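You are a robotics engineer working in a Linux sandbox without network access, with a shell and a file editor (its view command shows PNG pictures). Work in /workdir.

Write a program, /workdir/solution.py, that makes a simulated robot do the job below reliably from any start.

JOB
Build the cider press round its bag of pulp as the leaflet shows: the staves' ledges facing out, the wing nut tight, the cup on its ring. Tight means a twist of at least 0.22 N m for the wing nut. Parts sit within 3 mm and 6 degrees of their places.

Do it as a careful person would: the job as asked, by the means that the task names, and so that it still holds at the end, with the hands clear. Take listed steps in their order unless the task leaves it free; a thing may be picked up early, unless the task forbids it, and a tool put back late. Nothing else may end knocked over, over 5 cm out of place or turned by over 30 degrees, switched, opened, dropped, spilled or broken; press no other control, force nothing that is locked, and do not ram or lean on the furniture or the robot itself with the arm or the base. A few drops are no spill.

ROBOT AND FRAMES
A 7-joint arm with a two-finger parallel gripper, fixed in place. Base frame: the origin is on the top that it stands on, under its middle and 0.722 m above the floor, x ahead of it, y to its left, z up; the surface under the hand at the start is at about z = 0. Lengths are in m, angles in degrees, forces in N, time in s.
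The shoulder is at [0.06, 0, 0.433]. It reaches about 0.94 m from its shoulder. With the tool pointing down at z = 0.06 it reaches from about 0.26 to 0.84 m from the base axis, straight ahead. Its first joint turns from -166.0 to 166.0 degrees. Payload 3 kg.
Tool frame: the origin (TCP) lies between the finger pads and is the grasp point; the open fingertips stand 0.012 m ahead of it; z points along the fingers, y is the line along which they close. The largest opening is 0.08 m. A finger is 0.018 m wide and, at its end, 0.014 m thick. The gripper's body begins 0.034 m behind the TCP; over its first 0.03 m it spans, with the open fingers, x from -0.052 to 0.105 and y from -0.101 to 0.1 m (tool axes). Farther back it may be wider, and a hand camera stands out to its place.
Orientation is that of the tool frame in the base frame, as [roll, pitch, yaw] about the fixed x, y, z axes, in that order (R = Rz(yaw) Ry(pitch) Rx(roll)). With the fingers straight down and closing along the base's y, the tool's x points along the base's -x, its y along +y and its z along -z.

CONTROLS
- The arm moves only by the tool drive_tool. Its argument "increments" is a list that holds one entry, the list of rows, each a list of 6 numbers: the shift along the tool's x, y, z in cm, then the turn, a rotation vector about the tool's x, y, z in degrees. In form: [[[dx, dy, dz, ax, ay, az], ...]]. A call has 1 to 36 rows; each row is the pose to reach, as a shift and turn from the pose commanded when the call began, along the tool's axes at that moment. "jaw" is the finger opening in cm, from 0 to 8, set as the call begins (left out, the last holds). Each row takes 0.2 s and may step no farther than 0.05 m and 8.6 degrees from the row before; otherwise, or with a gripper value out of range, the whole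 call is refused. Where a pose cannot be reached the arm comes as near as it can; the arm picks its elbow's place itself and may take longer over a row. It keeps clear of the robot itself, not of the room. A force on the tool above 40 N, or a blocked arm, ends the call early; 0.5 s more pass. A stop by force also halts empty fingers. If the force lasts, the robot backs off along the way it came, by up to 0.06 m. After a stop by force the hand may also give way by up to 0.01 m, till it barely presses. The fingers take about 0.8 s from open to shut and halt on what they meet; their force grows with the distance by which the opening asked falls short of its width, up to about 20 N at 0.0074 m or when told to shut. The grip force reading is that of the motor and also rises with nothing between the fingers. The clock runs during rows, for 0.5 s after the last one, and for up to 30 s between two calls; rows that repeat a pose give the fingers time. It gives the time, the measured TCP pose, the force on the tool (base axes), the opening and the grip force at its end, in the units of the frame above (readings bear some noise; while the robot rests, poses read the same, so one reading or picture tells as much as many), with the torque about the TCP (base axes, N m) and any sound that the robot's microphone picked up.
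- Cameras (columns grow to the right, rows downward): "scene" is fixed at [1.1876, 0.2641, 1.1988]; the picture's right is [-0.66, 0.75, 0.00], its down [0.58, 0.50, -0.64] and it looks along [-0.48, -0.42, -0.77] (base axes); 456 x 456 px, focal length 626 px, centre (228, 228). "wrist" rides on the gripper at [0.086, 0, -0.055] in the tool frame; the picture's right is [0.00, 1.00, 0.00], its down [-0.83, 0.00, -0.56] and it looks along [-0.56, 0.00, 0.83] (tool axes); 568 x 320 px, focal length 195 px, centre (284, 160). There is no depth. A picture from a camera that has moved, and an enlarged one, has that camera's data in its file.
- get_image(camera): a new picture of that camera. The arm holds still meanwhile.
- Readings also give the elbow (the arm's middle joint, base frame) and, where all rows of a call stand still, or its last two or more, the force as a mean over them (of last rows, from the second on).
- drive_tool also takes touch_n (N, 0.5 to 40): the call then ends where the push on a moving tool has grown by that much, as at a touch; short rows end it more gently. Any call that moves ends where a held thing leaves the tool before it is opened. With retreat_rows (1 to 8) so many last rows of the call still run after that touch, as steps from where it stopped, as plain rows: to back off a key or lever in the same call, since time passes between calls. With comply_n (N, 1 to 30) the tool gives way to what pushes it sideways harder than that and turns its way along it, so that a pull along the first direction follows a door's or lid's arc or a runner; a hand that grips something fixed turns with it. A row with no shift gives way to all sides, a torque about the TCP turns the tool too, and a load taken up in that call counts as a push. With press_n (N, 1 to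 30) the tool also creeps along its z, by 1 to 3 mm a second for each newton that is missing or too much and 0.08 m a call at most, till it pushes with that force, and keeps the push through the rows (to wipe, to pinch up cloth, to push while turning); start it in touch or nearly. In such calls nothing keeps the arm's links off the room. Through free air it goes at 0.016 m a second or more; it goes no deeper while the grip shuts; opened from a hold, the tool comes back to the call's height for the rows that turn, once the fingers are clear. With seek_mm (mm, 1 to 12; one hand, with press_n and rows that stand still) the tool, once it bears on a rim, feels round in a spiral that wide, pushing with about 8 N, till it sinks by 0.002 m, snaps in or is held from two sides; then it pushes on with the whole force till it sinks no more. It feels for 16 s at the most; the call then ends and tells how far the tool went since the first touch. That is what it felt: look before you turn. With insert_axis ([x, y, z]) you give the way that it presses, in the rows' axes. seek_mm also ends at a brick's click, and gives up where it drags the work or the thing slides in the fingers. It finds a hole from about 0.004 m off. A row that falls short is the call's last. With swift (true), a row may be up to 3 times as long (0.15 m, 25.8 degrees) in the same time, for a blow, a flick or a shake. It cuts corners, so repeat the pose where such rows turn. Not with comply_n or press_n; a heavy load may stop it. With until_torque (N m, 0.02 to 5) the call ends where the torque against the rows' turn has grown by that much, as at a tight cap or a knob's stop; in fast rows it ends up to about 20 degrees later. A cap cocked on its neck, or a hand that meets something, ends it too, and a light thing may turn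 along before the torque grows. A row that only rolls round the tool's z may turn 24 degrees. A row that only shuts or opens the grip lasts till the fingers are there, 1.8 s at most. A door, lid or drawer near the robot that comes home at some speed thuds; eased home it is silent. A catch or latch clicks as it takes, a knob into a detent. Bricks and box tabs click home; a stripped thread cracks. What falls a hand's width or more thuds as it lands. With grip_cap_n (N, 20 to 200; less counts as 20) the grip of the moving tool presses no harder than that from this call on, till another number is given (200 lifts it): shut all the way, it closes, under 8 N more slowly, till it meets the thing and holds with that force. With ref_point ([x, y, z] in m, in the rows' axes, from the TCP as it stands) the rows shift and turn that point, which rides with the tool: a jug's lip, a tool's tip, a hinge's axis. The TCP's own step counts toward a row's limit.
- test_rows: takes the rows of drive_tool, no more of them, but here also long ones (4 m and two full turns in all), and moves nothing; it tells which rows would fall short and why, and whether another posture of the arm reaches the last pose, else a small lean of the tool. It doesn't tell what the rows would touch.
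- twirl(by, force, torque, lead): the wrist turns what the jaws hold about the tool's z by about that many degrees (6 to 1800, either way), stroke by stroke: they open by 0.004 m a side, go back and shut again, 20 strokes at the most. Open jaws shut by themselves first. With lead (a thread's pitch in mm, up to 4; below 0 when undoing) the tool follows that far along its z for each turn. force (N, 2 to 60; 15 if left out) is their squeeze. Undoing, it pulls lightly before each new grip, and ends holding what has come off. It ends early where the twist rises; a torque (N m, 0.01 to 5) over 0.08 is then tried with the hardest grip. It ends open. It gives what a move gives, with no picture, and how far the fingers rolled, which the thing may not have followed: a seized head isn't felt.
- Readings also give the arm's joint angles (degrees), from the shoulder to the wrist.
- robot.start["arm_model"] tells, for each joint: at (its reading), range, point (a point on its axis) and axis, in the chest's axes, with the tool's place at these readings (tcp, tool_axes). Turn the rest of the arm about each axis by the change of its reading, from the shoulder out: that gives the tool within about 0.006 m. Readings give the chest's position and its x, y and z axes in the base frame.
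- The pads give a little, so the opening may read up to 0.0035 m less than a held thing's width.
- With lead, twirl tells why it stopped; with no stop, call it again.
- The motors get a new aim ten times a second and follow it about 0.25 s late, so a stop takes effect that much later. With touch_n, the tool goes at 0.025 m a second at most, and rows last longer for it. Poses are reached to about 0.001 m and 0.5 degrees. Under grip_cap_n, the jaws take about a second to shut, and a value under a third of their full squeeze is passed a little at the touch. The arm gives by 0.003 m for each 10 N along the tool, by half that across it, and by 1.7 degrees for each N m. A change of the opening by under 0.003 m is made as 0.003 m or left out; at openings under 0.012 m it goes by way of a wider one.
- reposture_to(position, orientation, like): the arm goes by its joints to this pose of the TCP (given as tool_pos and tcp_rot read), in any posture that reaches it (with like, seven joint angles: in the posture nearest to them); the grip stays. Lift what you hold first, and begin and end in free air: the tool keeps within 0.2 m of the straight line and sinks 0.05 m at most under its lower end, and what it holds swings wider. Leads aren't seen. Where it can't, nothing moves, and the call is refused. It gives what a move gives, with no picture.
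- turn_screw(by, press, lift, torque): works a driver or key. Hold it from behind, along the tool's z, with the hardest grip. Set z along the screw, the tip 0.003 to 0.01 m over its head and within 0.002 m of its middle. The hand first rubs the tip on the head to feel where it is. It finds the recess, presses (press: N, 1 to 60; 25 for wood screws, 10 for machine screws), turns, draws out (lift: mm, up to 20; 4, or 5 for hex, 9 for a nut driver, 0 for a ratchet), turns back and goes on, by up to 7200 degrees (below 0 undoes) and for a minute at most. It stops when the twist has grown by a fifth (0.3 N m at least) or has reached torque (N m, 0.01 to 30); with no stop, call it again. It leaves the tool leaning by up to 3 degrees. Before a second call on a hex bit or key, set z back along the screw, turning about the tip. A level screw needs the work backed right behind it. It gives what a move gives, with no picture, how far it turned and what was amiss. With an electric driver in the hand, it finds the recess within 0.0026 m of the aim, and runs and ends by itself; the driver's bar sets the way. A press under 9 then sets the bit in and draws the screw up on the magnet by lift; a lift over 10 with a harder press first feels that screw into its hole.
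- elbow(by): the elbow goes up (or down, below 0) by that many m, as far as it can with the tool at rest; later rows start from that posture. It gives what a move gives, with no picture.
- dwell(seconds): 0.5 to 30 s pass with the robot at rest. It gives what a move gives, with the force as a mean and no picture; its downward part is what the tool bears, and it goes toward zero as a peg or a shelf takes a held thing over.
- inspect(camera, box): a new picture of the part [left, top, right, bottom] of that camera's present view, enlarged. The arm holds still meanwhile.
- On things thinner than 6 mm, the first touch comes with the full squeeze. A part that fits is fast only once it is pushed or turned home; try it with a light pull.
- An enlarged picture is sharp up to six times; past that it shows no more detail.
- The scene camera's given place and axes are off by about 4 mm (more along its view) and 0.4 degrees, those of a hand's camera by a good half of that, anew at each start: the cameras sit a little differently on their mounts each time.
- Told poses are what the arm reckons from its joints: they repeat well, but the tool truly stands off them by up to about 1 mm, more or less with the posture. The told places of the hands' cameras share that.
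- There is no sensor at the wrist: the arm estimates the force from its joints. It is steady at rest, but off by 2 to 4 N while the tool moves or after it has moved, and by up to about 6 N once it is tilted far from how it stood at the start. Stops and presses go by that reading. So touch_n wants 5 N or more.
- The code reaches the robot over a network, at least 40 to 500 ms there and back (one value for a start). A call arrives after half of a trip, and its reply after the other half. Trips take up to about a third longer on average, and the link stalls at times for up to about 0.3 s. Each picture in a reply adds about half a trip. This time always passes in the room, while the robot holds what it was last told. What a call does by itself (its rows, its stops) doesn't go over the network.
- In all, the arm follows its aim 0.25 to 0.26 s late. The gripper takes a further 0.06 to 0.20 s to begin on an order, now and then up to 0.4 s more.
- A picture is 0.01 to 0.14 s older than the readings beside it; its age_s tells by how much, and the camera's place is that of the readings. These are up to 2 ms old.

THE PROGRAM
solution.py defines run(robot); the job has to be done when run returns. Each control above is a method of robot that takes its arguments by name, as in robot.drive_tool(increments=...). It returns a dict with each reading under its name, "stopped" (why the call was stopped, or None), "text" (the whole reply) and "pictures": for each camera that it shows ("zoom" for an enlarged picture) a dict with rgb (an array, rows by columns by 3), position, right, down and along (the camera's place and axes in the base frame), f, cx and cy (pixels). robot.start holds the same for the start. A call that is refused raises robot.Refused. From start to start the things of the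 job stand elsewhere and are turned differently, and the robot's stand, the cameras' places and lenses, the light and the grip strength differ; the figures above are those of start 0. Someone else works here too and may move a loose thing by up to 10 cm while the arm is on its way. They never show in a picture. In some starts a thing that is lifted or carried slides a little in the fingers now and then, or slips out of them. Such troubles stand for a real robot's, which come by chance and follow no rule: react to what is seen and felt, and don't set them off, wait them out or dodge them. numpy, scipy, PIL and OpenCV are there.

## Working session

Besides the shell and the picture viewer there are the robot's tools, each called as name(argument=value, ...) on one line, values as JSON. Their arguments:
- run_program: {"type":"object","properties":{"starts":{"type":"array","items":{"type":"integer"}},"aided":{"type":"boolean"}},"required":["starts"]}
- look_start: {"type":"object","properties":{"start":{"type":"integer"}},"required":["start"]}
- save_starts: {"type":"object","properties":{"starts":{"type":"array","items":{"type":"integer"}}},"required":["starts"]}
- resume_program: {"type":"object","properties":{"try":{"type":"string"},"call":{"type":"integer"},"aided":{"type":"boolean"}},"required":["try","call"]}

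Start 0 reads:
time: 0.0
tool_pos: [0.262, -0.3961, 0.3573]
tcp_rot: [180.0, 0.0, -179.9]
ft_force: [0.0, 0.0, 0.0]
ft_torque: [0.0, 0.0, 0.0]
width: 0.08
grip_force: 0.0
joint angles: [-62.3, -11.9, -0.6, 143.7, -0.2, 48.2, -62.9]
elbow: [0.066, -0.014, 0.7589]
chest position: [-0.0, 0.0001, 0.4332]
chest axes: [[1.0, 0.0004, 0.0], [-0.0004, 1.0, 0.0], [0.0, 0.0, 1.0]]
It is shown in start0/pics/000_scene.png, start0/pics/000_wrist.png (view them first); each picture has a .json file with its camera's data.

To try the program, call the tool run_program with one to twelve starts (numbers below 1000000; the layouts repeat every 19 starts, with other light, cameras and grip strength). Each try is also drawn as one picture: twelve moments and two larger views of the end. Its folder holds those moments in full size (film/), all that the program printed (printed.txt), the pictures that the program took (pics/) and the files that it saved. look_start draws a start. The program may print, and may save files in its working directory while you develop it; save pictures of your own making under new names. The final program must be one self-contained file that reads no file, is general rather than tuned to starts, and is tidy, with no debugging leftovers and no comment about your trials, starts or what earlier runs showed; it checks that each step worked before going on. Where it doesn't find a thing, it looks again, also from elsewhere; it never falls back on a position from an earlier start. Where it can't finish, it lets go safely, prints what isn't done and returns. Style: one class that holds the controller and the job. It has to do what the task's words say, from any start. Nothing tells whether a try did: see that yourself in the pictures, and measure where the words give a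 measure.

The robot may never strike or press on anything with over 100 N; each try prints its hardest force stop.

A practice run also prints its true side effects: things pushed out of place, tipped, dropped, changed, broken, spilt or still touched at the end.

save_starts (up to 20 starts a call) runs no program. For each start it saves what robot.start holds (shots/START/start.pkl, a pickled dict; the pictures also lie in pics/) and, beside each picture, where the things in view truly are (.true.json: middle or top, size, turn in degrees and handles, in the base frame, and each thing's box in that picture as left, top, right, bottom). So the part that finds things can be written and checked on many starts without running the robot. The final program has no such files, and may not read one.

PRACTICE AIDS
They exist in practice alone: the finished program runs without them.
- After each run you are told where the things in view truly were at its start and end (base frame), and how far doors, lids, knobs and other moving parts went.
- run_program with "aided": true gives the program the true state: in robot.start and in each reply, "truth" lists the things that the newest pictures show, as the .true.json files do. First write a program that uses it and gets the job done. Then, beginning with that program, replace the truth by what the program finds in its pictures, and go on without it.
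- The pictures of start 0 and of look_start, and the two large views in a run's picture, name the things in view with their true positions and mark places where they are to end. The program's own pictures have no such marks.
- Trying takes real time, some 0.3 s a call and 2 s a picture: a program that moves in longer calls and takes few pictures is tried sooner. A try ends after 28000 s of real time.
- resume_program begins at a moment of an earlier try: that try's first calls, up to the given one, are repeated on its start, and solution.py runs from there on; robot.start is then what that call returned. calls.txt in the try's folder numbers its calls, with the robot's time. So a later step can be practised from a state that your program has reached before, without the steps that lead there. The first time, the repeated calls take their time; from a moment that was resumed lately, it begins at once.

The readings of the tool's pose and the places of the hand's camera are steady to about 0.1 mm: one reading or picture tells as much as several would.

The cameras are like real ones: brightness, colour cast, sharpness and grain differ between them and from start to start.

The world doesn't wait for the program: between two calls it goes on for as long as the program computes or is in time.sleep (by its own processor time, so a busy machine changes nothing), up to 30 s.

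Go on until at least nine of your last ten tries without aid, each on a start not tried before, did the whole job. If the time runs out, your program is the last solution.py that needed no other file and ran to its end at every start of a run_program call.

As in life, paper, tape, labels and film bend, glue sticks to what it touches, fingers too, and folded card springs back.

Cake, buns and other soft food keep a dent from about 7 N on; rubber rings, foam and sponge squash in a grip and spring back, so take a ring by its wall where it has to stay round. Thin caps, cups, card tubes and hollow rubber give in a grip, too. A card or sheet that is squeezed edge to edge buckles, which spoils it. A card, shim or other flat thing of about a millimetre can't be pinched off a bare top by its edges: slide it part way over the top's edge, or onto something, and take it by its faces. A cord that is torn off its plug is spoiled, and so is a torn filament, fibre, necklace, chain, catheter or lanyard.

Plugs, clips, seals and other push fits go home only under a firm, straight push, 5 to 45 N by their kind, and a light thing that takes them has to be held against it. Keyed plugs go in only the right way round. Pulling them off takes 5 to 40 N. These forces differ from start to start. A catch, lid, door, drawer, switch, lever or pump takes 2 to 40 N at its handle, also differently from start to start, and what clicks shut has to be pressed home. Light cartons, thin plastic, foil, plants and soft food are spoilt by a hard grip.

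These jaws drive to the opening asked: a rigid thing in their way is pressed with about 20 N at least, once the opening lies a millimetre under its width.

```bash
cd /workdir && ls -laR . | head -50 && cat start0/pics/*.json
```

```text
.:
total 16
drwxr-xr-x  4 agent agent 4096 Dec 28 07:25 .
drwxr-xr-x 22 root  root  4096 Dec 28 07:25 ..
drwxr-xr-x  2 agent agent 4096 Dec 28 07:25 pics
drwxr-xr-x  3 agent agent 4096 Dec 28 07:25 start0

./pics:
total 8
drwxr-xr-x 2 agent agent 4096 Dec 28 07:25 .
drwxr-xr-x 4 agent agent 4096 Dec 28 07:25 ..

./start0:
total 12
drwxr-xr-x 3 agent agent 4096 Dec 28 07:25 .
drwxr-xr-x 4 agent agent 4096 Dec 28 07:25 ..
drwxr-xr-x 2 agent agent 4096 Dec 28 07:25 pics

./start0/pics:
total 724
drwxr-xr-x 2 agent agent   4096 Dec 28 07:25 .
drwxr-xr-x 3 agent agent   4096 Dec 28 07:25 ..
-rw-r--r-- 1 agent agent    198 Jan  1  1970 000_scene.json
-rw-r--r-- 1 agent agent 399656 Jan  1  1970 000_scene.png
-rw-r--r-- 1 agent agent    190 Jan  1  1970 000_wrist.json
-rw-r--r-- 1 agent agent 320275 Jan  1  1970 000_wrist.png
{"position": [1.1876, 0.2641, 1.1988], "right": [-0.6568, 0.7541, 0.0], "down": [0.5787, 0.5041, -0.6411], "along": [-0.4834, -0.4211, -0.7675], "f": 626.4, "cx": 228.0, "cy": 228.0, "age_s": 0.061}{"position": [0.177, -0.3967, 0.411], "right": [-0.001, 1.0, 0.0012], "down": [0.8271, 0.0001, 0.562], "along": [0.562, 0.0016, -0.8271], "f": 194.6, "cx": 284.0, "cy": 160.0, "age_s": 0.05}
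```

View /workdir/start0/pics/000_scene.png

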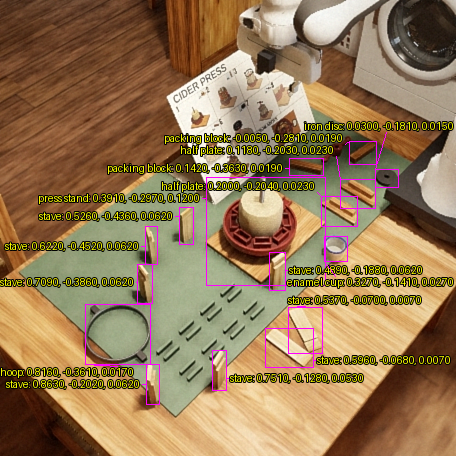

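View /workdir/start0/pics/000_wrist.png

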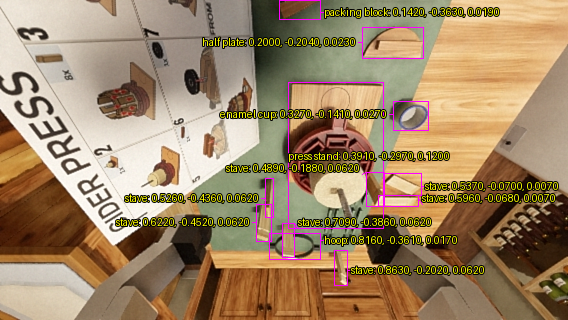

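save_starts(starts=[0,1,2,3,4,5,6,7,8,9,10,11,12,13,14,15,16,17,18])

```text
shots/0: start.pkl, pics/000_scene.true.json, pics/000_wrist.true.json
shots/1: start.pkl, pics/000_scene.true.json, pics/000_wrist.true.json
shots/2: start.pkl, pics/000_scene.true.json, pics/000_wrist.true.json
shots/3: start.pkl, pics/000_scene.true.json, pics/000_wrist.true.json
shots/4: start.pkl, pics/000_scene.true.json, pics/000_wrist.true.json
shots/5: start.pkl, pics/000_scene.true.json, pics/000_wrist.true.json
shots/6: start.pkl, pics/000_scene.true.json, pics/000_wrist.true.json
shots/7: start.pkl, pics/000_scene.true.json, pics/000_wrist.true.json
shots/8: start.pkl, pics/000_scene.true.json, pics/000_wrist.true.json
shots/9: start.pkl, pics/000_scene.true.json, pics/000_wrist.true.json
shots/10: start.pkl, pics/000_scene.true.json, pics/000_wrist.true.json
shots/11: start.pkl, pics/000_scene.true.json, pics/000_wrist.true.json
shots/12: start.pkl, pics/000_scene.true.json, pics/000_wrist.true.json
shots/13: start.pkl, pics/000_scene.true.json, pics/000_wrist.true.json
shots/14: start.pkl, pics/000_scene.true.json, pics/000_wrist.true.json
shots/15: start.pkl, pics/000_scene.true.json, pics/000_wrist.true.json
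shots/16: start.pkl, pics/000_scene.true.json, pics/000_wrist.true.json
shots/17: start.pkl, pics/000_scene.true.json, pics/000_wrist.true.json
shots/18: start.pkl, pics/000_scene.true.json, pics/000_wrist.true.json
```

```bash
cd /workdir && ls -R shots | head -30; cat shots/0/pics/*.true.json | head -c 9000; nproc; free -g; python3 -V; pip list 2>/dev/null
```

```text
shots:
0
1
10
11
12
13
14
15
16
17
18
2
3
4
5
6
7
8
9

shots/0:
pics
start.pkl

shots/0/pics:
000_scene.json
000_scene.png
000_scene.true.json
000_wrist.json
{"time_s": 0.0, "things": [{"name": "press stand", "centre": [0.391, -0.297, 0.12], "size": [0.245, 0.176, 0.222], "yaw": 179.0, "tilt": 0, "foot_top_z": [0.009, 0.231], "box": [206, 177, 325, 285]}, {"name": "stave", "centre": [0.863, -0.202, 0.062], "size": [0.032, 0.013, 0.105], "yaw": -141.0, "tilt": 0, "foot_top_z": [0.009, 0.114], "box": [146, 364, 159, 404]}, {"name": "stave", "centre": [0.489, -0.188, 0.062], "size": [0.032, 0.013, 0.105], "yaw": 172.0, "tilt": 0, "foot_top_z": [0.009, 0.114], "box": [269, 252, 285, 290]}, {"name": "stave", "centre": [0.526, -0.436, 0.062], "size": [0.032, 0.013, 0.105], "yaw": 2.0, "tilt": 0, "foot_top_z": [0.009, 0.114], "box": [179, 207, 193, 244]}, {"name": "stave", "centre": [0.622, -0.452, 0.062], "size": [0.032, 0.013, 0.105], "yaw": -120.0, "tilt": 0, "foot_top_z": [0.009, 0.114], "box": [145, 226, 157, 264]}, {"name": "stave", "centre": [0.596, -0.068, 0.007], "size": [0.032, 0.013, 0.105], "yaw": 180.0, "tilt": 90, "foot_top_z": [0.0, 0.013], "box": [265, 328, 313, 367]}, {"name": "stave", "centre": [0.751, -0.128, 0.053], "size": [0.032, 0.013, 0.105], "yaw": -167.0, "tilt": 0, "foot_top_z": [0.0, 0.105], "box": [212, 350, 226, 390]}, {"name": "stave", "centre": [0.709, -0.386, 0.062], "size": [0.032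, 0.013, 0.105], "yaw": 76.0, "tilt": 0, "foot_top_z": [0.009, 0.114], "box": [137, 264, 152, 303]}, {"name": "stave", "centre": [0.537, -0.07, 0.007], "size": [0.032, 0.013, 0.105], "yaw": -28.0, "tilt": 90, "foot_top_z": [0.0, 0.013], "box": [288, 307, 322, 353]}, {"name": "hoop", "centre": [0.816, -0.361, 0.017], "size": [0.18, 0.137, 0.016], "yaw": 86.0, "tilt": 0, "foot_top_z": [0.009, 0.025], "box": [85, 304, 150, 364]}, {"name": "half plate", "centre": [0.2, -0.204, 0.023], "size": [0.044, 0.102, 0.028], "yaw": 179.0, "tilt": 0, "foot_top_z": [0.009, 0.037], "box": [321, 196, 357, 226]}, {"name": "half plate", "centre": [0.118, -0.203, 0.023], "size": [0.044, 0.102, 0.028], "yaw": 179.0, "tilt": 0, "foot_top_z": [0.009, 0.037], "box": [340, 179, 375, 208]}, {"name": "packing block", "centre": [-0.005, -0.281, 0.019], "size": [0.086, 0.02, 0.02], "yaw": -7.0, "tilt": 0, "foot_top_z": [0.009, 0.029], "box": [349, 141, 376, 164]}, {"name": "packing block", "centre": [0.142, -0.363, 0.019], "size": [0.086, 0.02, 0.02], "yaw": 113.0, "tilt": 0, "foot_top_z": [0.009, 0.029], "box": [289, 158, 323, 175]}, {"name": "iron disc", "centre": [0.03, -0.181, 0.015], "size": [0.056, 0.053, 0.012], "yaw": 179.0, "tilt": 0, "foot_top_z": [0.009, 0.021], "box": [375, 169, 398, 187]}, {"name": "enamel cup", "centre": [0.327, -0.141, 0.027], "size": [0.052, 0.051, 0.036], "yaw": -73.0, "tilt": 0, "foot_top_z": [0.009, 0.045], "box": [324, 236, 347, 261]}]}{"time_s": 0.0, "things": [{"name": "press stand", "centre": [0.391, -0.297, 0.12], "size": [0.245, 0.176, 0.222], "yaw": 179.0, "tilt": 0, "foot_top_z": [0.009, 0.231], "box": [288, 82, 383, 228]}, {"name": "stave", "centre": [0.863, -0.202, 0.062], "size": [0.032, 0.013, 0.105], "yaw": -141.0, "tilt": 0, "foot_top_z": [0.009, 0.114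], "box": [334, 250, 347, 285]}, {"name": "stave", "centre": [0.489, -0.188, 0.062], "size": [0.032, 0.013, 0.105], "yaw": 172.0, "tilt": 0, "foot_top_z": [0.009, 0.114], "box": [366, 172, 384, 206]}, {"name": "stave", "centre": [0.526, -0.436, 0.062], "size": [0.032, 0.013, 0.105], "yaw": 2.0, "tilt": 0, "foot_top_z": [0.009, 0.114], "box": [265, 178, 273, 217]}, {"name": "stave", "centre": [0.622, -0.452, 0.062], "size": [0.032, 0.013, 0.105], "yaw": -120.0, "tilt": 0, "foot_top_z": [0.009, 0.114], "box": [256, 204, 271, 241]}, {"name": "stave", "centre": [0.596, -0.068, 0.007], "size": [0.032, 0.013, 0.105], "yaw": 180.0, "tilt": 90, "foot_top_z": [0.0, 0.013], "box": [378, 195, 418, 206]}, {"name": "stave", "centre": [0.751, -0.128, 0.053], "size": [0.032, 0.013, 0.105], "yaw": -167.0, "tilt": 0, "foot_top_z": [0.0, 0.105]}, {"name": "stave", "centre": [0.709, -0.386, 0.062], "size": [0.032, 0.013, 0.105], "yaw": 76.0, "tilt": 0, "foot_top_z": [0.009, 0.114], "box": [282, 223, 294, 257]}, {"name": "stave", "centre": [0.537, -0.07, 0.007], "size": [0.032, 0.013, 0.105], "yaw": -28.0, "tilt": 90, "foot_top_z": [0.0, 0.013], "box": [384, 173, 421, 195]}, {"name": "hoop", "centre": [0.816, -0.361, 0.017], "size": [0.18, 0.137, 0.016], "yaw": 86.0, "tilt": 0, "foot_top_z": [0.009, 0.025], "box": [269, 233, 320, 259]}, {"name": "half plate", "centre": [0.2, -0.204, 0.023], "size": [0.044, 0.102, 0.028], "yaw": 179.0, "tilt": 0, "foot_top_z": [0.009, 0.037], "box": [362, 27, 423, 58]}, {"name": "half plate", "centre": [0.118, -0.203, 0.023], "size": [0.044, 0.102, 0.028], "yaw": 179.0, "tilt": 0, "foot_top_z": [0.009, 0.037]}, {"name": "packing block", "centre": [-0.005, -0.281, 0.019], "size": [0.086, 0.02, 0.02], "yaw": -7.0, "tilt": 0, "foot_top_z": [0.009, 0.029]}, {"name":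 "packing block", "centre": [0.142, -0.363, 0.019], "size": [0.086, 0.02, 0.02], "yaw": 113.0, "tilt": 0, "foot_top_z": [0.009, 0.029], "box": [279, 0, 320, 19]}, {"name": "iron disc", "centre": [0.03, -0.181, 0.015], "size": [0.056, 0.053, 0.012], "yaw": 179.0, "tilt": 0, "foot_top_z": [0.009, 0.021]}, {"name": "enamel cup", "centre": [0.327, -0.141, 0.027], "size": [0.052, 0.051, 0.036], "yaw": -73.0, "tilt": 0, "foot_top_z": [0.009, 0.045], "box": [393, 101, 428, 130]}]}2
               total        used        free      shared  buff/cache   available
Mem:               3           0           3           0           0           3
Swap:              0           0           0
Python 3.13.15
```

```bash
cd /workdir && ls shots/0/pics; python3 -c "
import pickle,numpy as np, scipy, cv2, PIL
print(np.__version__, scipy.__version__, cv2.__version__, PIL.__version__)
s=pickle.load(open('shots/0/start.pkl','rb'))
for k,v in s.items():
    if k=='pictures':
        for c,p in v.items(): print(c,{a:(b.shape if a=='rgb' else b) for a,b in p.items()})
    else: print(k,':',v)
"; python3 -c "import matplotlib; print(matplotlib.__version__)"; python3 -c "import torch"; python3 -c "import sklearn"; python3 -c "import numba"; which gcc g++ cc
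python3 - <<'E'
from PIL import Image
import numpy as np
for g in range(0,19,4):
    ims=[Image.open(f'/workdir/shots/{i}/pics/000_scene.png').resize((800,800),Image.LANCZOS) for i in range(g,min(g+4,19))]
    W=Image.new('RGB',(1600,1600))
    for k,im in enumerate(ims): W.paste(im,((k%2)*800,(k//2)*800))
    W.save(f'/tmp/m{g}.png')
E
```

```text
000_scene.json
000_scene.png
000_scene.true.json
000_wrist.json
000_wrist.png
000_wrist.true.json
2.3.5 1.16.1 4.12.0 12.3.0
stopped : None
text : time: 0.0
tool_pos: [0.262, -0.3961, 0.3573]
tcp_rot: [180.0, 0.0, -179.9]
ft_force: [0.0, 0.0, 0.0]
ft_torque: [0.0, 0.0, 0.0]
width: 0.08
grip_force: 0.0
joint angles: [-62.3, -11.9, -0.6, 143.7, -0.2, 48.2, -62.9]
elbow: [0.066, -0.014, 0.7589]
chest position: [-0.0, 0.0001, 0.4332]
chest axes: [[1.0, 0.0004, 0.0], [-0.0004, 1.0, 0.0], [0.0, 0.0, 1.0]]
time : 0.0
tool_pos : [0.262, -0.3961, 0.3573]
tcp_rot : [180.0, 0.0, -179.9]
ft_force : [0.0, 0.0, 0.0]
ft_torque : [0.0, 0.0, 0.0]
width : 0.08
grip_force : 0.0
joint angles : [-62.3, -11.9, -0.6, 143.7, -0.2, 48.2, -62.9]
elbow : [0.066, -0.014, 0.7589]
chest position : [-0.0, 0.0001, 0.4332]
chest axes : [[1.0, 0.0004, 0.0], [-0.0004, 1.0, 0.0], [0.0, 0.0, 1.0]]
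scene {'position': array([1.1876, 0.2641, 1.1988]), 'right': array([-0.6568,  0.7541,  0.    ]), 'down': array([ 0.5787,  0.5041, -0.6411]), 'along': array([-0.4834, -0.4211, -0.7675]), 'f': 626.4, 'cx': 228.0, 'cy': 228.0, 'age_s': 0.061, 'rgb': (456, 456, 3)}
wrist {'position': array([ 0.177 , -0.3967,  0.411 ]), 'right': array([-0.001 ,  1.    ,  0.0012]), 'down': array([8.271e-01, 1.000e-04, 5.620e-01]), 'along': array([ 0.562 ,  0.0016, -0.8271]), 'f': 194.6, 'cx': 284.0, 'cy': 160.0, 'age_s': 0.05, 'rgb': (320, 568, 3)}
arm_model : {'at': [-62.34, -11.9, -0.64, 143.75, -0.17, 48.16, -62.9], 'range': [[-164.0, 164.0], [-99.0, 99.0], [-164.0, 164.0], [6.0, 174.0], [-164.0, 164.0], [-33.0, 179.0], [-209.0, 119.0]], 'point': [[0.06, 0.0, 0.0], [0.06, 0.0, 0.0], [0.0298, 0.0577, 0.3092], [0.0664, -0.0142, 0.3263], [0.2218, -0.3178, 0.1315], [0.2218, -0.3178, 0.1315], [0.262, -0.3961, 0.0245]], 'axis': [[0.0, 0.0, 1.0], [0.8857, 0.4642, 0.0], [-0.0957, 0.1826, 0.9785], [0.8907, 0.4545, 0.0023], [0.3399, -0.6628, -0.6672], [0.8898, 0.4563, 0.0001], [0.0, 0.0003, -1.0]], 'slides': [False, False, False, False, False, False, False], 'tcp': [0.262, -0.3961, -0.0755], 'tool_axes': [[-1.0, -0.0008, 0.0], [-0.0008, 1.0, 0.0003], [0.0, 0.0003, -1.0]]}Traceback (most recent call last):
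  File "<string>", line 1, in <module>
    import matplotlib; print(matplotlib.__version__)
    ^^^^^^^^^^^^^^^^^
ModuleNotFoundError: No module named 'matplotlib'
Traceback (most recent call last):
  File "<string>", line 1, in <module>
    import torch
ModuleNotFoundError: No module named 'torch'
Traceback (most recent call last):
  File "<string>", line 1, in <module>
    import sklearn
ModuleNotFoundError: No module named 'sklearn'
Traceback (most recent call last):
  File "<string>", line 1, in <module>
    import numba
ModuleNotFoundError: No module named 'numba'
which: no gcc in (/usr/local/sbin:/usr/local/bin:/usr/sbin:/usr/bin:/sbin:/bin)
which: no g++ in (/usr/local/sbin:/usr/local/bin:/usr/sbin:/usr/bin:/sbin:/bin)
which: no cc in (/usr/local/sbin:/usr/local/bin:/usr/sbin:/usr/bin:/sbin:/bin)
```

View /tmp/m0.png

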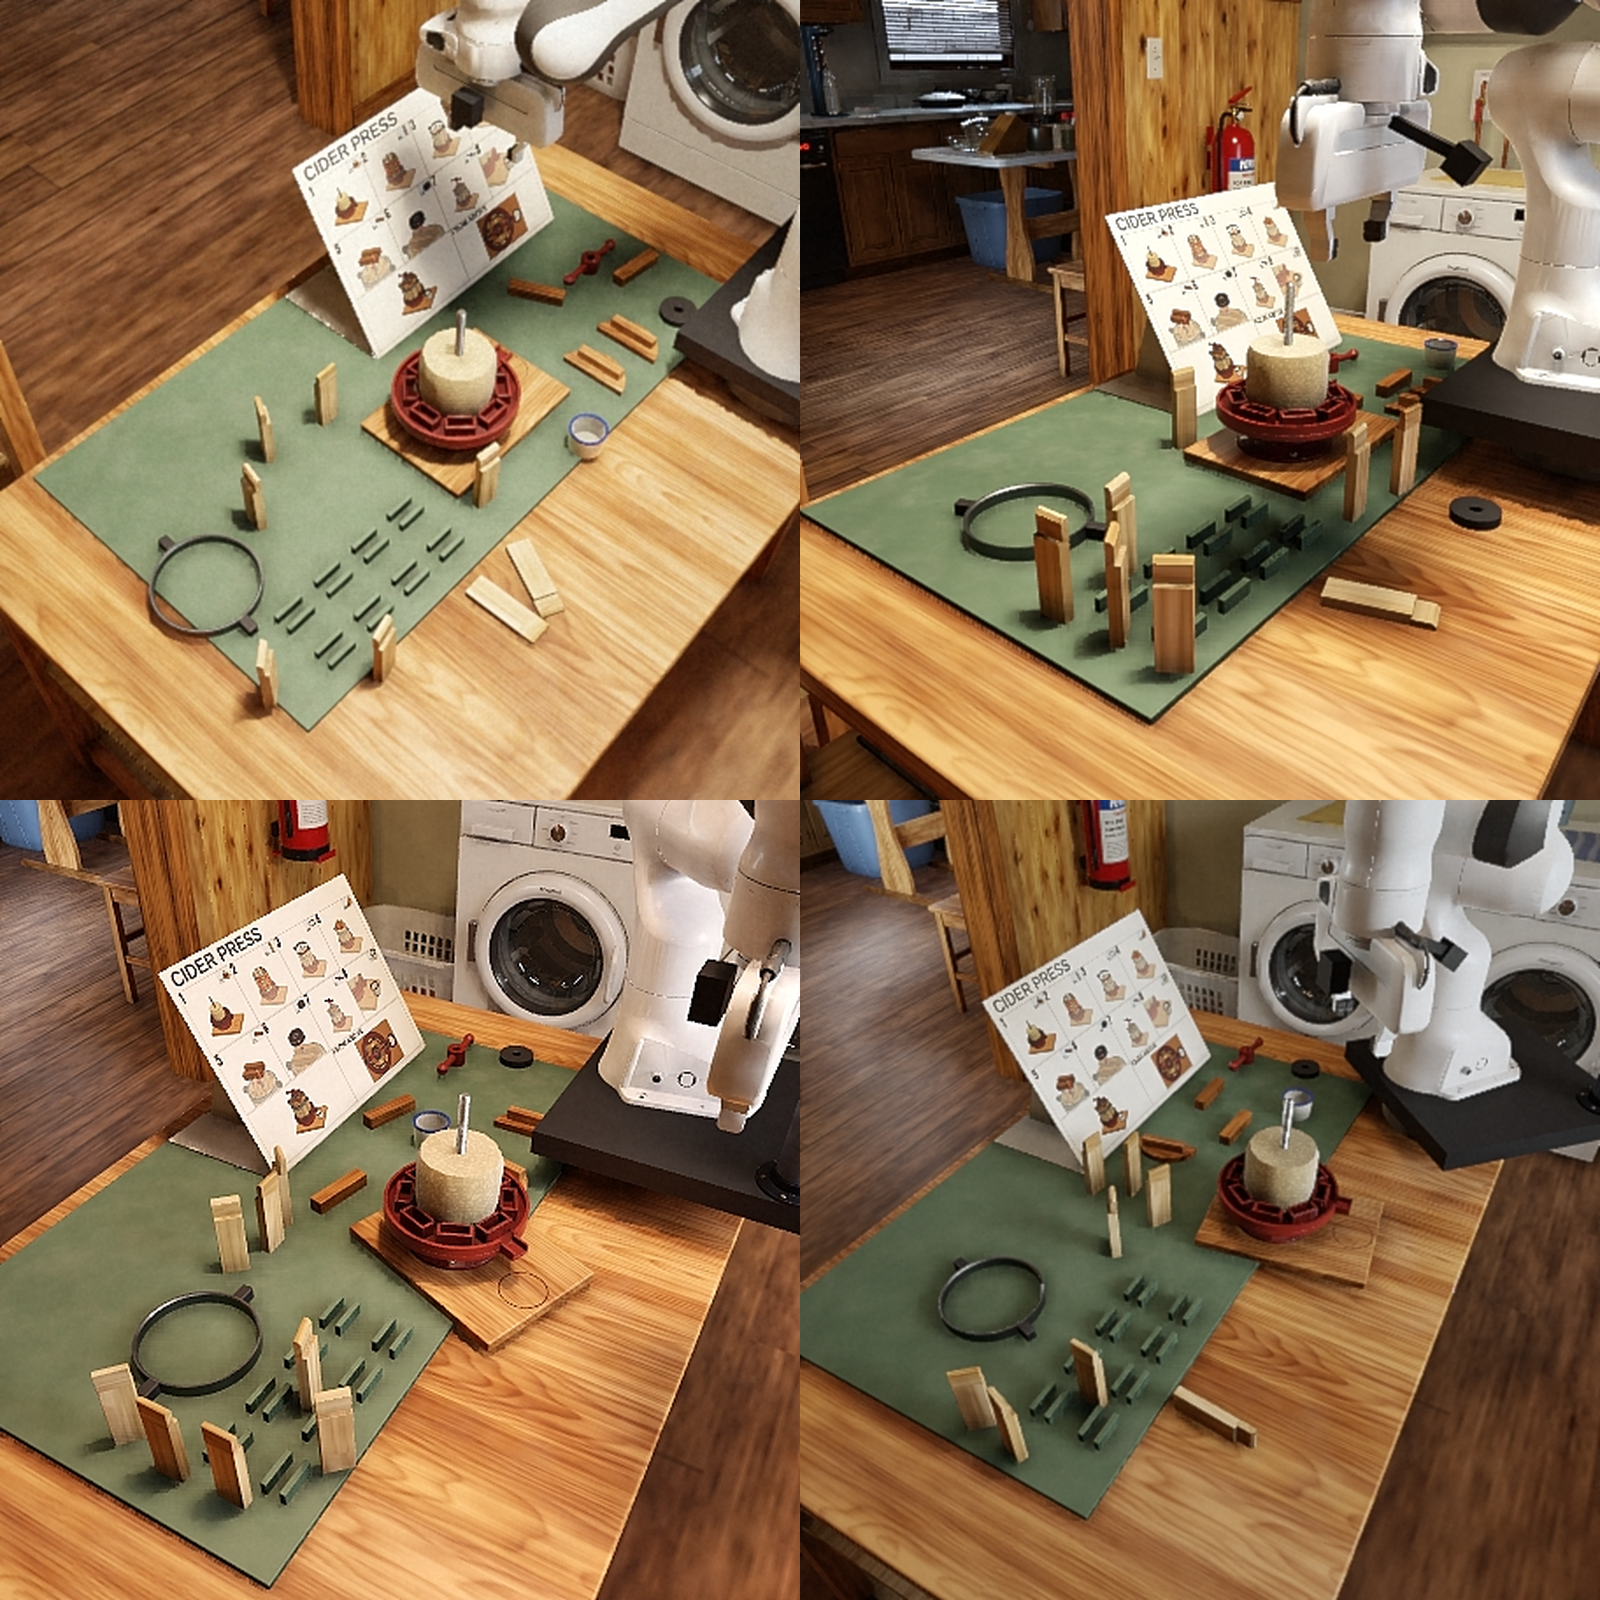

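View /tmp/m4.png

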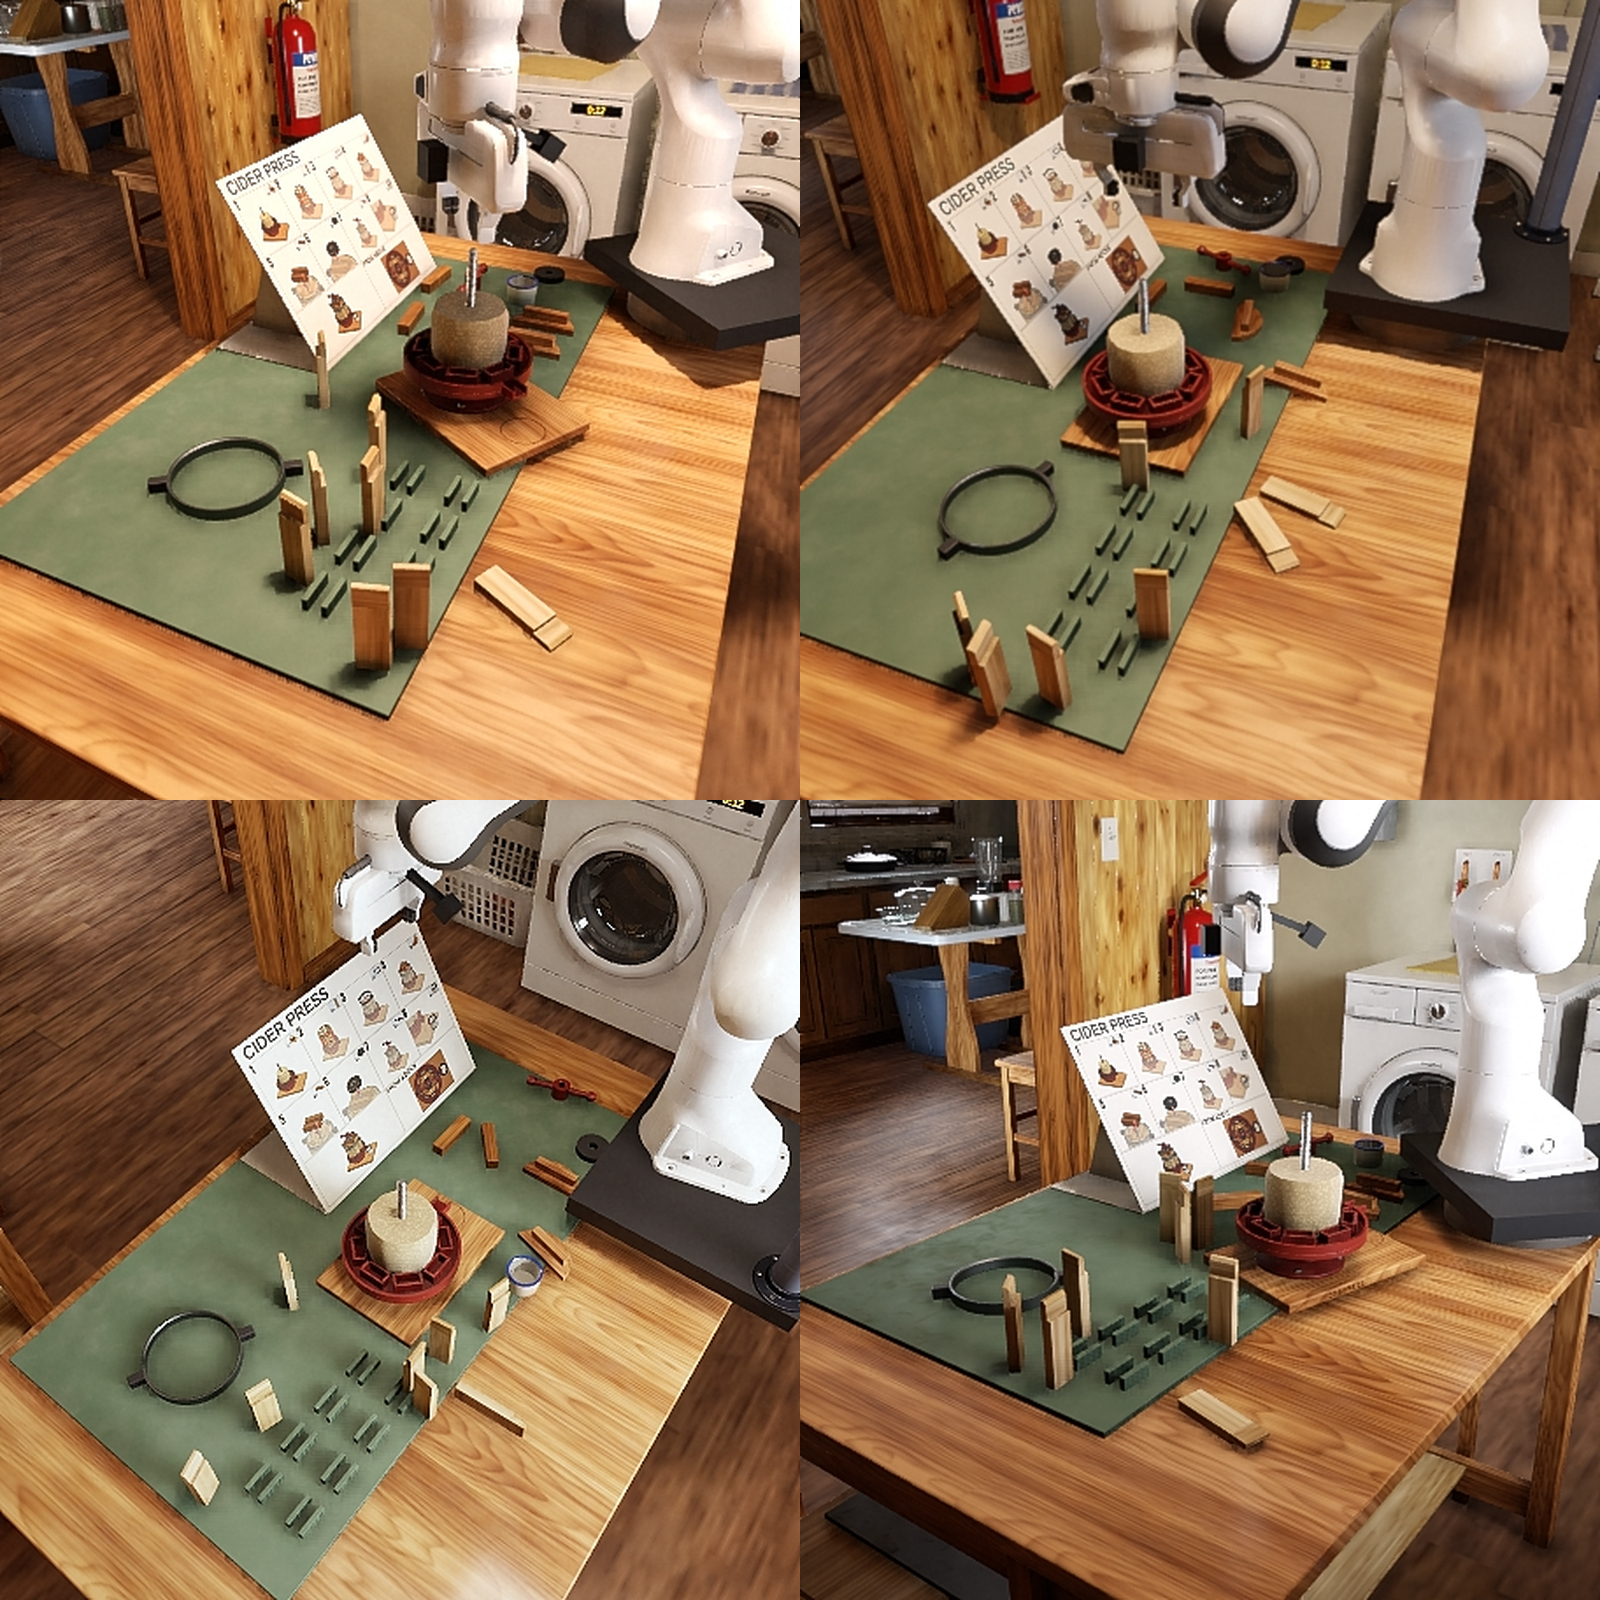

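View /tmp/m8.png

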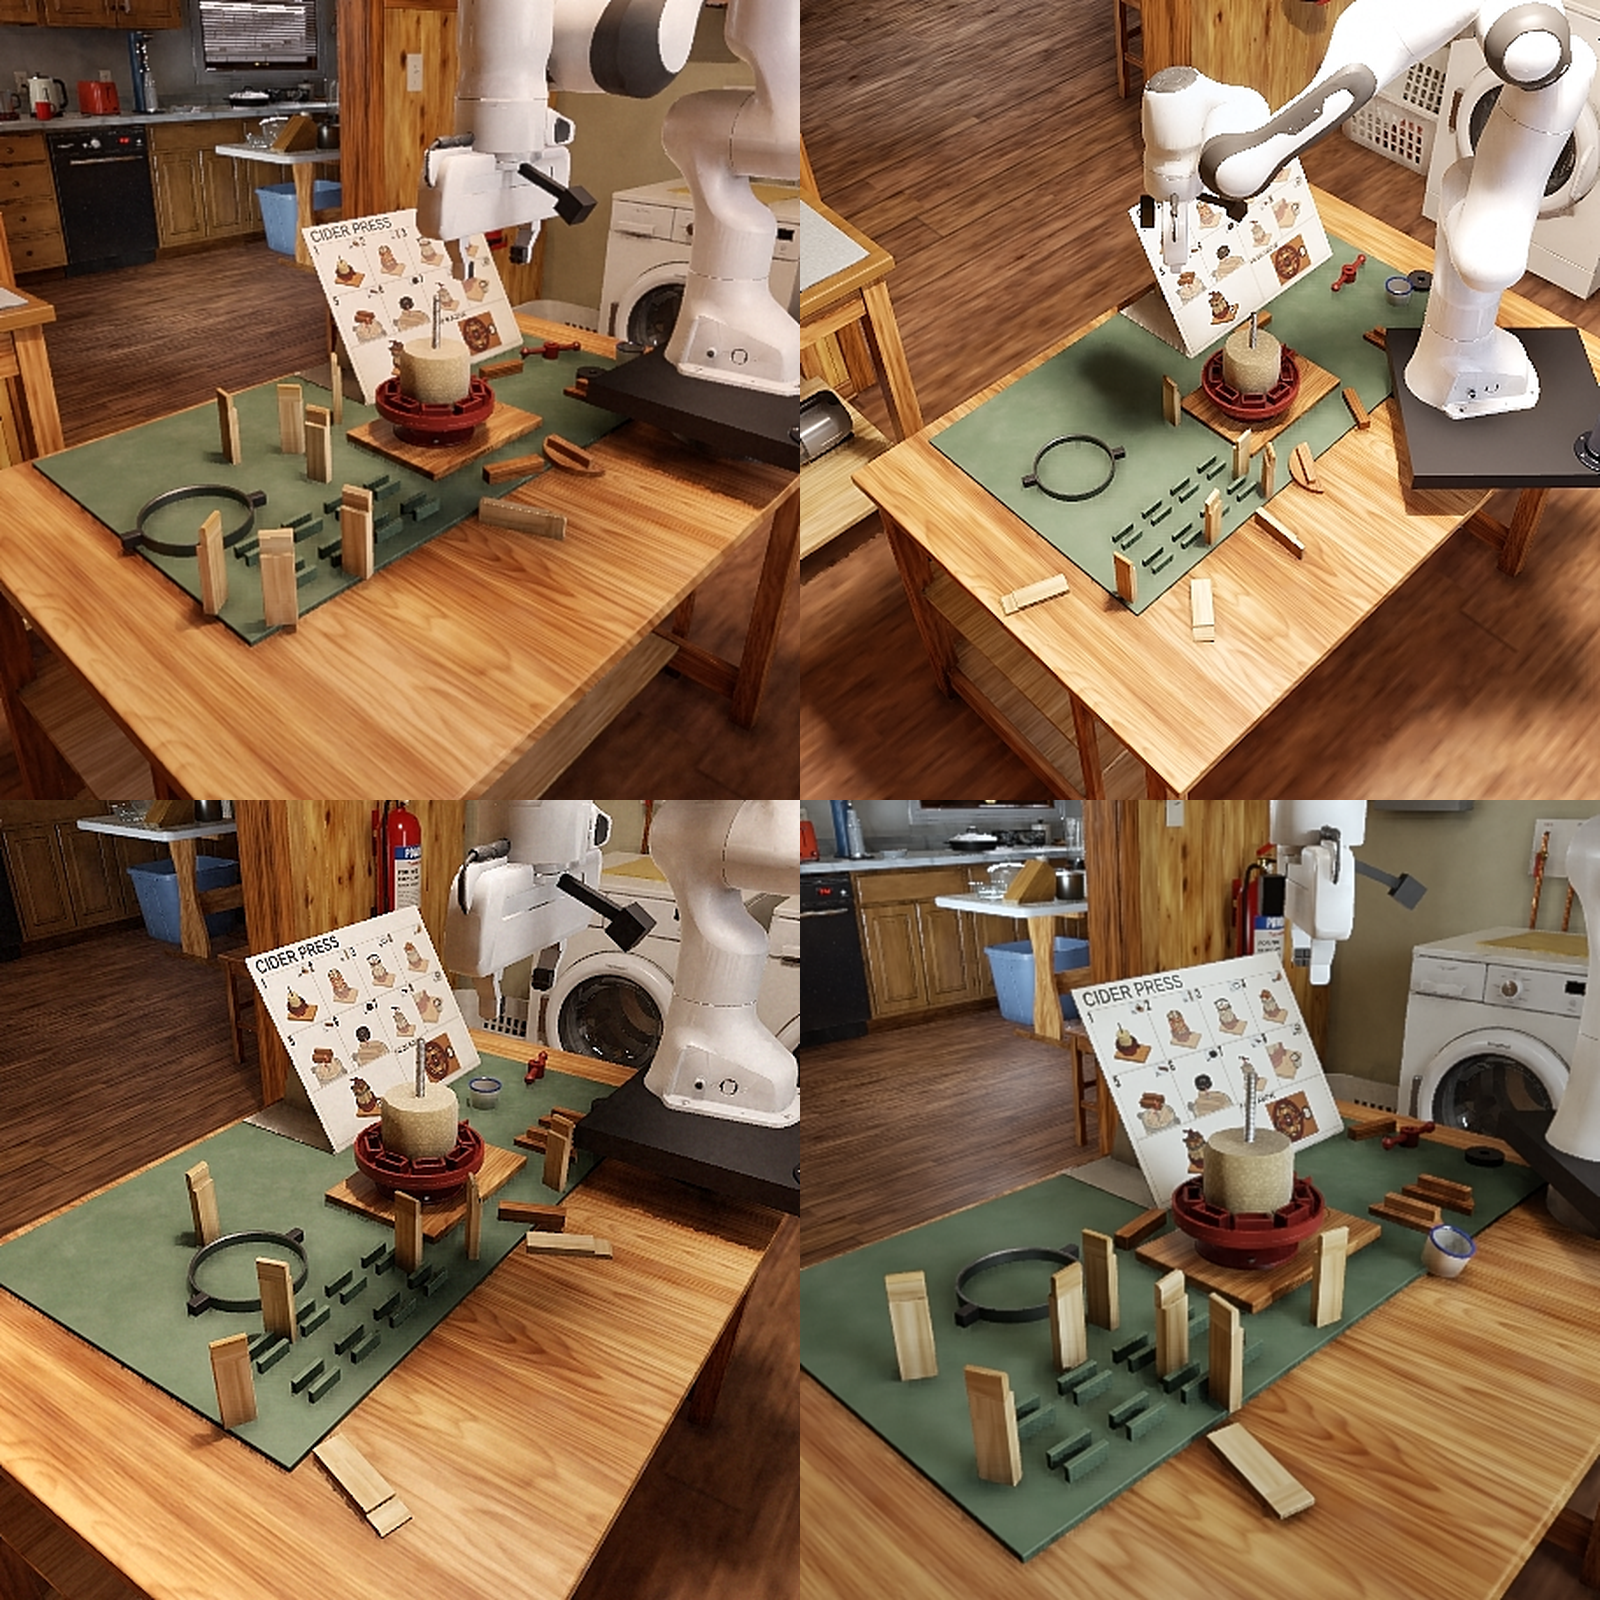

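```bash
cd /workdir && python3 - <<'E'
import json,pickle
for i in range(19):
    s=pickle.load(open(f'shots/{i}/start.pkl','rb'))
    T={}
    for c in ('scene','wrist'):
        for t in json.load(open(f'shots/{i}/pics/000_{c}.true.json'))['things']:
            T[(t['name'],tuple(t['centre']))]=t
    p=s['pictures']['scene']
    print(i,s['tool_pos'],s['tcp_rot'],'cam',p['position'].round(2),p['f'],s['pictures']['wrist']['f'])
    by={}
    for t in T.values():
        by.setdefault(t['name'],[]).append('(%d,%d,%d|%d%s)'%(*[round(1000*v) for v in t['centre']],t['yaw'],(' T%d'%t['tilt']) if t['tilt'] else ''))
    print('    '+'; '.join(k.split()[-1]+' '+' '.join(v) for k,v in by.items()))
E
```

```text
0 [0.262, -0.3961, 0.3573] [180.0, 0.0, -179.9] cam [1.19 0.26 1.2 ] 626.4 194.6
    stand (391,-297,120|179); stave (863,-202,62|-141) (489,-188,62|172) (526,-436,62|2) (622,-452,62|-120) (596,-68,7|180 T90) (751,-128,53|-167) (709,-386,62|76) (537,-70,7|-28 T90); hoop (816,-361,17|86); plate (200,-204,23|179) (118,-203,23|179); block (-5,-281,19|-7) (142,-363,19|113); disc (30,-181,15|179); cup (327,-141,27|-73)
1 [0.1311, 0.4514, 0.3307] [180.0, 0.0, -180.0] cam [-0.19  1.09  0.47] 472.4 194.6
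    stand (291,252,120|-91); stave (151,363,62|-87) (275,600,62|-80) (409,333,62|-107) (134,279,62|82) (154,672,62|-146) (282,681,62|-180) (60,488,7|106 T90) (217,669,62|-57); hoop (419,589,17|19); plate (198,62,23|-91) (197,-20,23|-91); block (277,-11,19|-90) (323,96,19|6); disc (48,274,6|-62); cup (264,-153,27|-35)
2 [-0.1057, 0.4737, 0.3837] [179.8, 0.1, -180.0] cam [-0.15  1.09  0.72] 494.0 194.6
    stand (152,377,118|159 T2); stave (137,699,62|-136) (331,771,62|49) (268,782,62|2) (201,775,62|0) (201,648,62|-74) (390,529,62|-136) (391,426,62|139) (375,473,62|90); hoop (348,647,17|-90); plate (188,206,23|-102) (195,82,23|-90); block (355,353,19|77) (392,156,19|70); disc (294,-92,15|28); cup (307,184,27|-108)
3 [0.3526, 0.2718, 0.3706] [179.9, 0.0, -180.0] cam [0.73 0.94 0.76] 421.1 194.6
    stand (376,208,117|145 T2); stave (712,418,62|-50) (637,179,62|83) (585,59,62|49) (640,39,62|38) (841,412,62|-3) (807,457,62|-65) (585,486,16|-147 T90) (563,140,62|16); hoop (812,228,17|-62); plate (329,33,23|-135) (517,-18,23|55); block (383,-43,19|-135) (394,-158,19|47); disc (191,-194,15|61); cup (262,-65,27|177)
4 [0.5195, 0.1957, 0.3004] [180.0, 0.0, -180.0] cam [0.85 0.93 0.59] 433.4 194.6
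    stand (472,158,120|104); stave (732,325,62|-96) (730,502,62|-27) (642,244,62|-120) (664,70,62|81) (572,484,7|19 T90) (769,376,62|121) (691,491,62|-21) (677,336,62|-130); hoop (815,196,17|172); plate (324,28,23|-134) (267,-30,23|-134); block (376,-236,19|42) (470,-108,19|-128); disc (171,-192,15|50); cup (264,-123,27|-134)
5 [0.3255, -0.3378, 0.3011] [-180.0, 0.0, 180.0] cam [1.19 0.05 0.71] 456.4 194.6
    stand (393,-304,120|180); stave (862,-275,62|-173) (840,-225,62|-105) (498,-68,7|-13 T90) (550,-268,62|109) (740,-163,62|-74) (841,-313,62|47) (569,-94,11|-44 T94) (397,-166,62|-17); hoop (643,-407,17|166); plate (268,-134,23|-180 T10) (144,-248,23|102); block (65,-343,19|-89) (126,-425,19|177); disc (-65,-236,15|-169); cup (11,-242,27|7)
6 [0.5042, 0.1722, 0.3846] [-180.0, -0.1, 179.9] cam [-0.08  0.94  1.03] 454.2 194.6
    stand (300,395,120|-91); stave (302,827,62|-75) (147,577,62|-9) (143,413,62|-104) (181,556,62|90) (75,525,16|-55 T90) (303,713,62|-108) (400,555,62|-39) (175,499,62|7); hoop (450,708,17|-117); plate (140,255,23|-107) (207,122,23|-91); block (392,153,19|-91) (328,134,19|129); disc (186,33,15|-91); cup (145,330,27|-177)
7 [0.4306, 0.0029, 0.3616] [-180.0, 0.0, 180.0] cam [0.7  1.33 0.6 ] 579.7 194.6
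    stand (349,124,119|-153 T1); stave (744,320,62|-99) (509,303,62|143) (490,40,62|36) (537,458,7|-149 T90) (698,364,62|-131) (529,14,62|-32) (673,257,62|-56) (523,75,62|97); hoop (760,129,17|5); plate (240,-58,23|-135) (182,-115,23|-135); block (417,-101,19|3) (331,-222,19|-30); disc (105,-164,15|-135); cup (156,-250,27|-34)
8 [0.1013, 0.5106, 0.3384] [179.9, 0.0, -180.0] cam [-0.39  1.15  0.53] 445.5 194.6
    stand (299,347,120|-90); stave (136,780,62|-128) (141,672,62|-163) (204,812,62|122) (330,568,62|-164) (418,543,62|41) (73,464,16|-26 T90) (455,426,62|-40) (459,619,62|-8); hoop (351,743,17|79); plate (120,294,21|89 T8) (209,74,23|-90); block (152,377,19|-110) (389,98,19|-105); disc (266,-4,15|12); cup (251,-104,27|-12)
9 [0.5193, -0.0085, 0.3869] [180.0, 0.0, 180.0] cam [0.49 1.33 1.43] 626.4 194.6
    stand (375,-47,120|-134); stave (356,263,16|-50 T90) (415,136,62|51) (742,371,7|-66 T90) (532,8,62|-51) (597,376,62|-38) (464,266,62|-121) (483,400,7|3 T90) (373,170,62|100); hoop (697,121,17|22); plate (310,129,23|14 T9) (121,-183,23|-134); block (381,-227,19|-136) (206,-9,19|105); disc (37,-364,15|141); cup (92,-314,27|-56)
10 [0.0991, 0.5005, 0.3677] [180.0, 0.0, -180.0] cam [-0.22  1.12  0.59] 451.9 194.6
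    stand (301,333,120|-89); stave (71,777,7|74 T90) (252,684,62|19) (448,606,62|-80) (213,507,62|-5) (205,790,62|61) (169,435,62|-49) (81,346,7|119 T90) (159,236,62|163); hoop (357,626,17|-89); plate (213,140,23|-89) (214,58,23|-89); block (145,327,19|25); disc (195,-31,15|-89); cup (372,68,27|93); nut (359,-90,22|105)
11 [0.4676, 0.106, 0.3466] [180.0, 0.0, -179.9] cam [0.64 0.99 0.5 ] 498.7 194.6
    stand (504,85,120|-136); stave (572,367,62|-58) (617,327,62|-130) (684,235,62|-38) (713,304,62|49) (851,309,62|-169) (458,242,62|29) (554,453,7|-152 T90) (757,451,62|-22); hoop (775,159,17|53); plate (304,17,23|-136) (244,-40,23|-136); block (645,39,19|56) (279,-290,19|-152); disc (139,-175,15|57); cup (298,133,24|101 T20)
12 [0.1011, 0.4121, 0.3604] [180.0, 0.0, 180.0] cam [-0.24  1.26  0.97] 626.4 194.6
    stand (307,265,120|-90); stave (171,611,62|22) (144,462,62|139) (343,433,62|146) (129,260,53|-105) (344,496,62|-145) (394,438,62|-70) (182,377,62|-100) (157,298,62|-179); hoop (380,637,17|102); plate (218,73,23|-90) (270,-190,23|-27); block (331,83,19|-108) (169,181,19|-128); disc (402,23,15|106); cup (248,-79,27|-99)
13 [0.4251, 0.2878, 0.3452] [180.0, 0.0, 179.9] cam [-0.22  0.82  1.04] 493.2 194.6
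    stand (324,294,120|-1); stave (184,434,62|101) (151,703,62|179) (220,632,62|64) (357,533,62|-84) (141,651,62|-10) (377,593,62|-111) (438,428,62|111) (152,799,62|37); hoop (363,745,17|75); plate (216,143,23|-90) (302,-116,23|0); block (398,-73,19|149) (161,279,19|-87); disc (197,-27,15|-90); cup (286,5,27|47)
14 [0.4351, 0.2135, 0.4033] [-179.8, 0.0, -179.8] cam [0.58 0.91 0.92] 502.9 194.6
    stand (517,89,120|-134); stave (619,295,62|150) (502,256,62|-168) (435,331,16|-85 T90) (731,102,62|-117) (618,222,62|116) (791,428,62|69) (662,25,62|-51) (378,271,7|36 T90); hoop (828,286,17|54); plate (322,117,23|-111) (333,-22,23|-58); block (373,-61,19|-134) (411,-98,19|-134); disc (342,-173,15|-15); cup (479,-109,27|-111)
15 [0.0664, 0.4207, 0.3344] [180.0, 0.0, -179.8] cam [-0.09  1.    0.88] 459.5 194.6
    stand (307,345,120|-90); stave (77,735,7|-104 T90) (250,807,62|68) (149,773,62|136) (302,543,62|-130) (385,731,62|-172) (430,474,62|12) (194,772,62|58) (445,399,62|140); hoop (443,593,17|11); plate (217,154,23|-90) (272,-85,23|-80); block (356,154,19|-19) (436,196,19|-84); disc (168,247,15|-70); cup (280,3,27|-90)
16 [0.183, 0.3755, 0.3661] [179.9, 0.0, 179.8] cam [-0.67  1.71  0.6 ] 626.4 194.6
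    stand (296,340,120|-91); stave (142,632,62|146) (185,809,62|52) (273,493,62|-116) (431,426,62|-36) (223,576,62|-58) (340,770,62|22) (141,543,62|32) (266,778,62|115); hoop (425,619,17|-50); plate (142,334,23|7) (226,108,23|172); block (294,132,19|-91) (391,160,19|36); disc (179,-20,15|-91); cup (264,-119,27|-17)
17 [0.0675, 0.5385, 0.3069] [-180.0, 0.0, -180.0] cam [-0.26  1.13  0.54] 440.4 194.6
    stand (299,347,120|-90); stave (181,775,62|-155) (161,699,62|162) (290,772,62|180) (337,516,62|5) (234,501,62|-33) (282,808,62|-99) (67,770,7|-99 T90) (171,368,62|-118); hoop (422,695,17|-108); plate (209,156,23|-90) (122,270,21|128 T12); block (301,140,19|-90) (281,-17,19|-166); disc (256,-104,15|113); cup (406,-31,27|100)
18 [0.4618, -0.2585, 0.3168] [180.0, 0.0, 180.0] cam [0.73 0.93 0.79] 461.4 194.6
    stand (453,34,120|-135); stave (630,318,62|-120) (368,160,62|69) (437,206,62|-146) (252,165,16|-29 T90) (540,340,62|-94) (699,428,62|46) (428,323,16|-158 T90) (660,366,62|-113); hoop (797,293,17|20); plate (78,-241,23|-63) (194,-94,23|-135); block (281,-56,19|-80) (251,51,19|50); disc (380,-172,15|23); cup (190,-187,27|-135)
```

```bash
cd /workdir && cat > solution.py <<'E'
def run(robot):
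    print(robot.start.get('truth'))
    r=robot.inspect(camera='scene', box=[80,35,240,215])
    print(r['text']); print({k:(v.shape if k=='rgb' else v) for k,v in r['pictures']['zoom'].items()})
    print(r.keys())
    for b in ([90,50,170,130],[140,40,220,120],[110,110,190,190],[160,90,240,170],[215,160,345,320]):
        r=robot.inspect(camera='scene', box=b)
        print(r['pictures']['zoom']['rgb'].shape)
E
```

```text
(no output)
```

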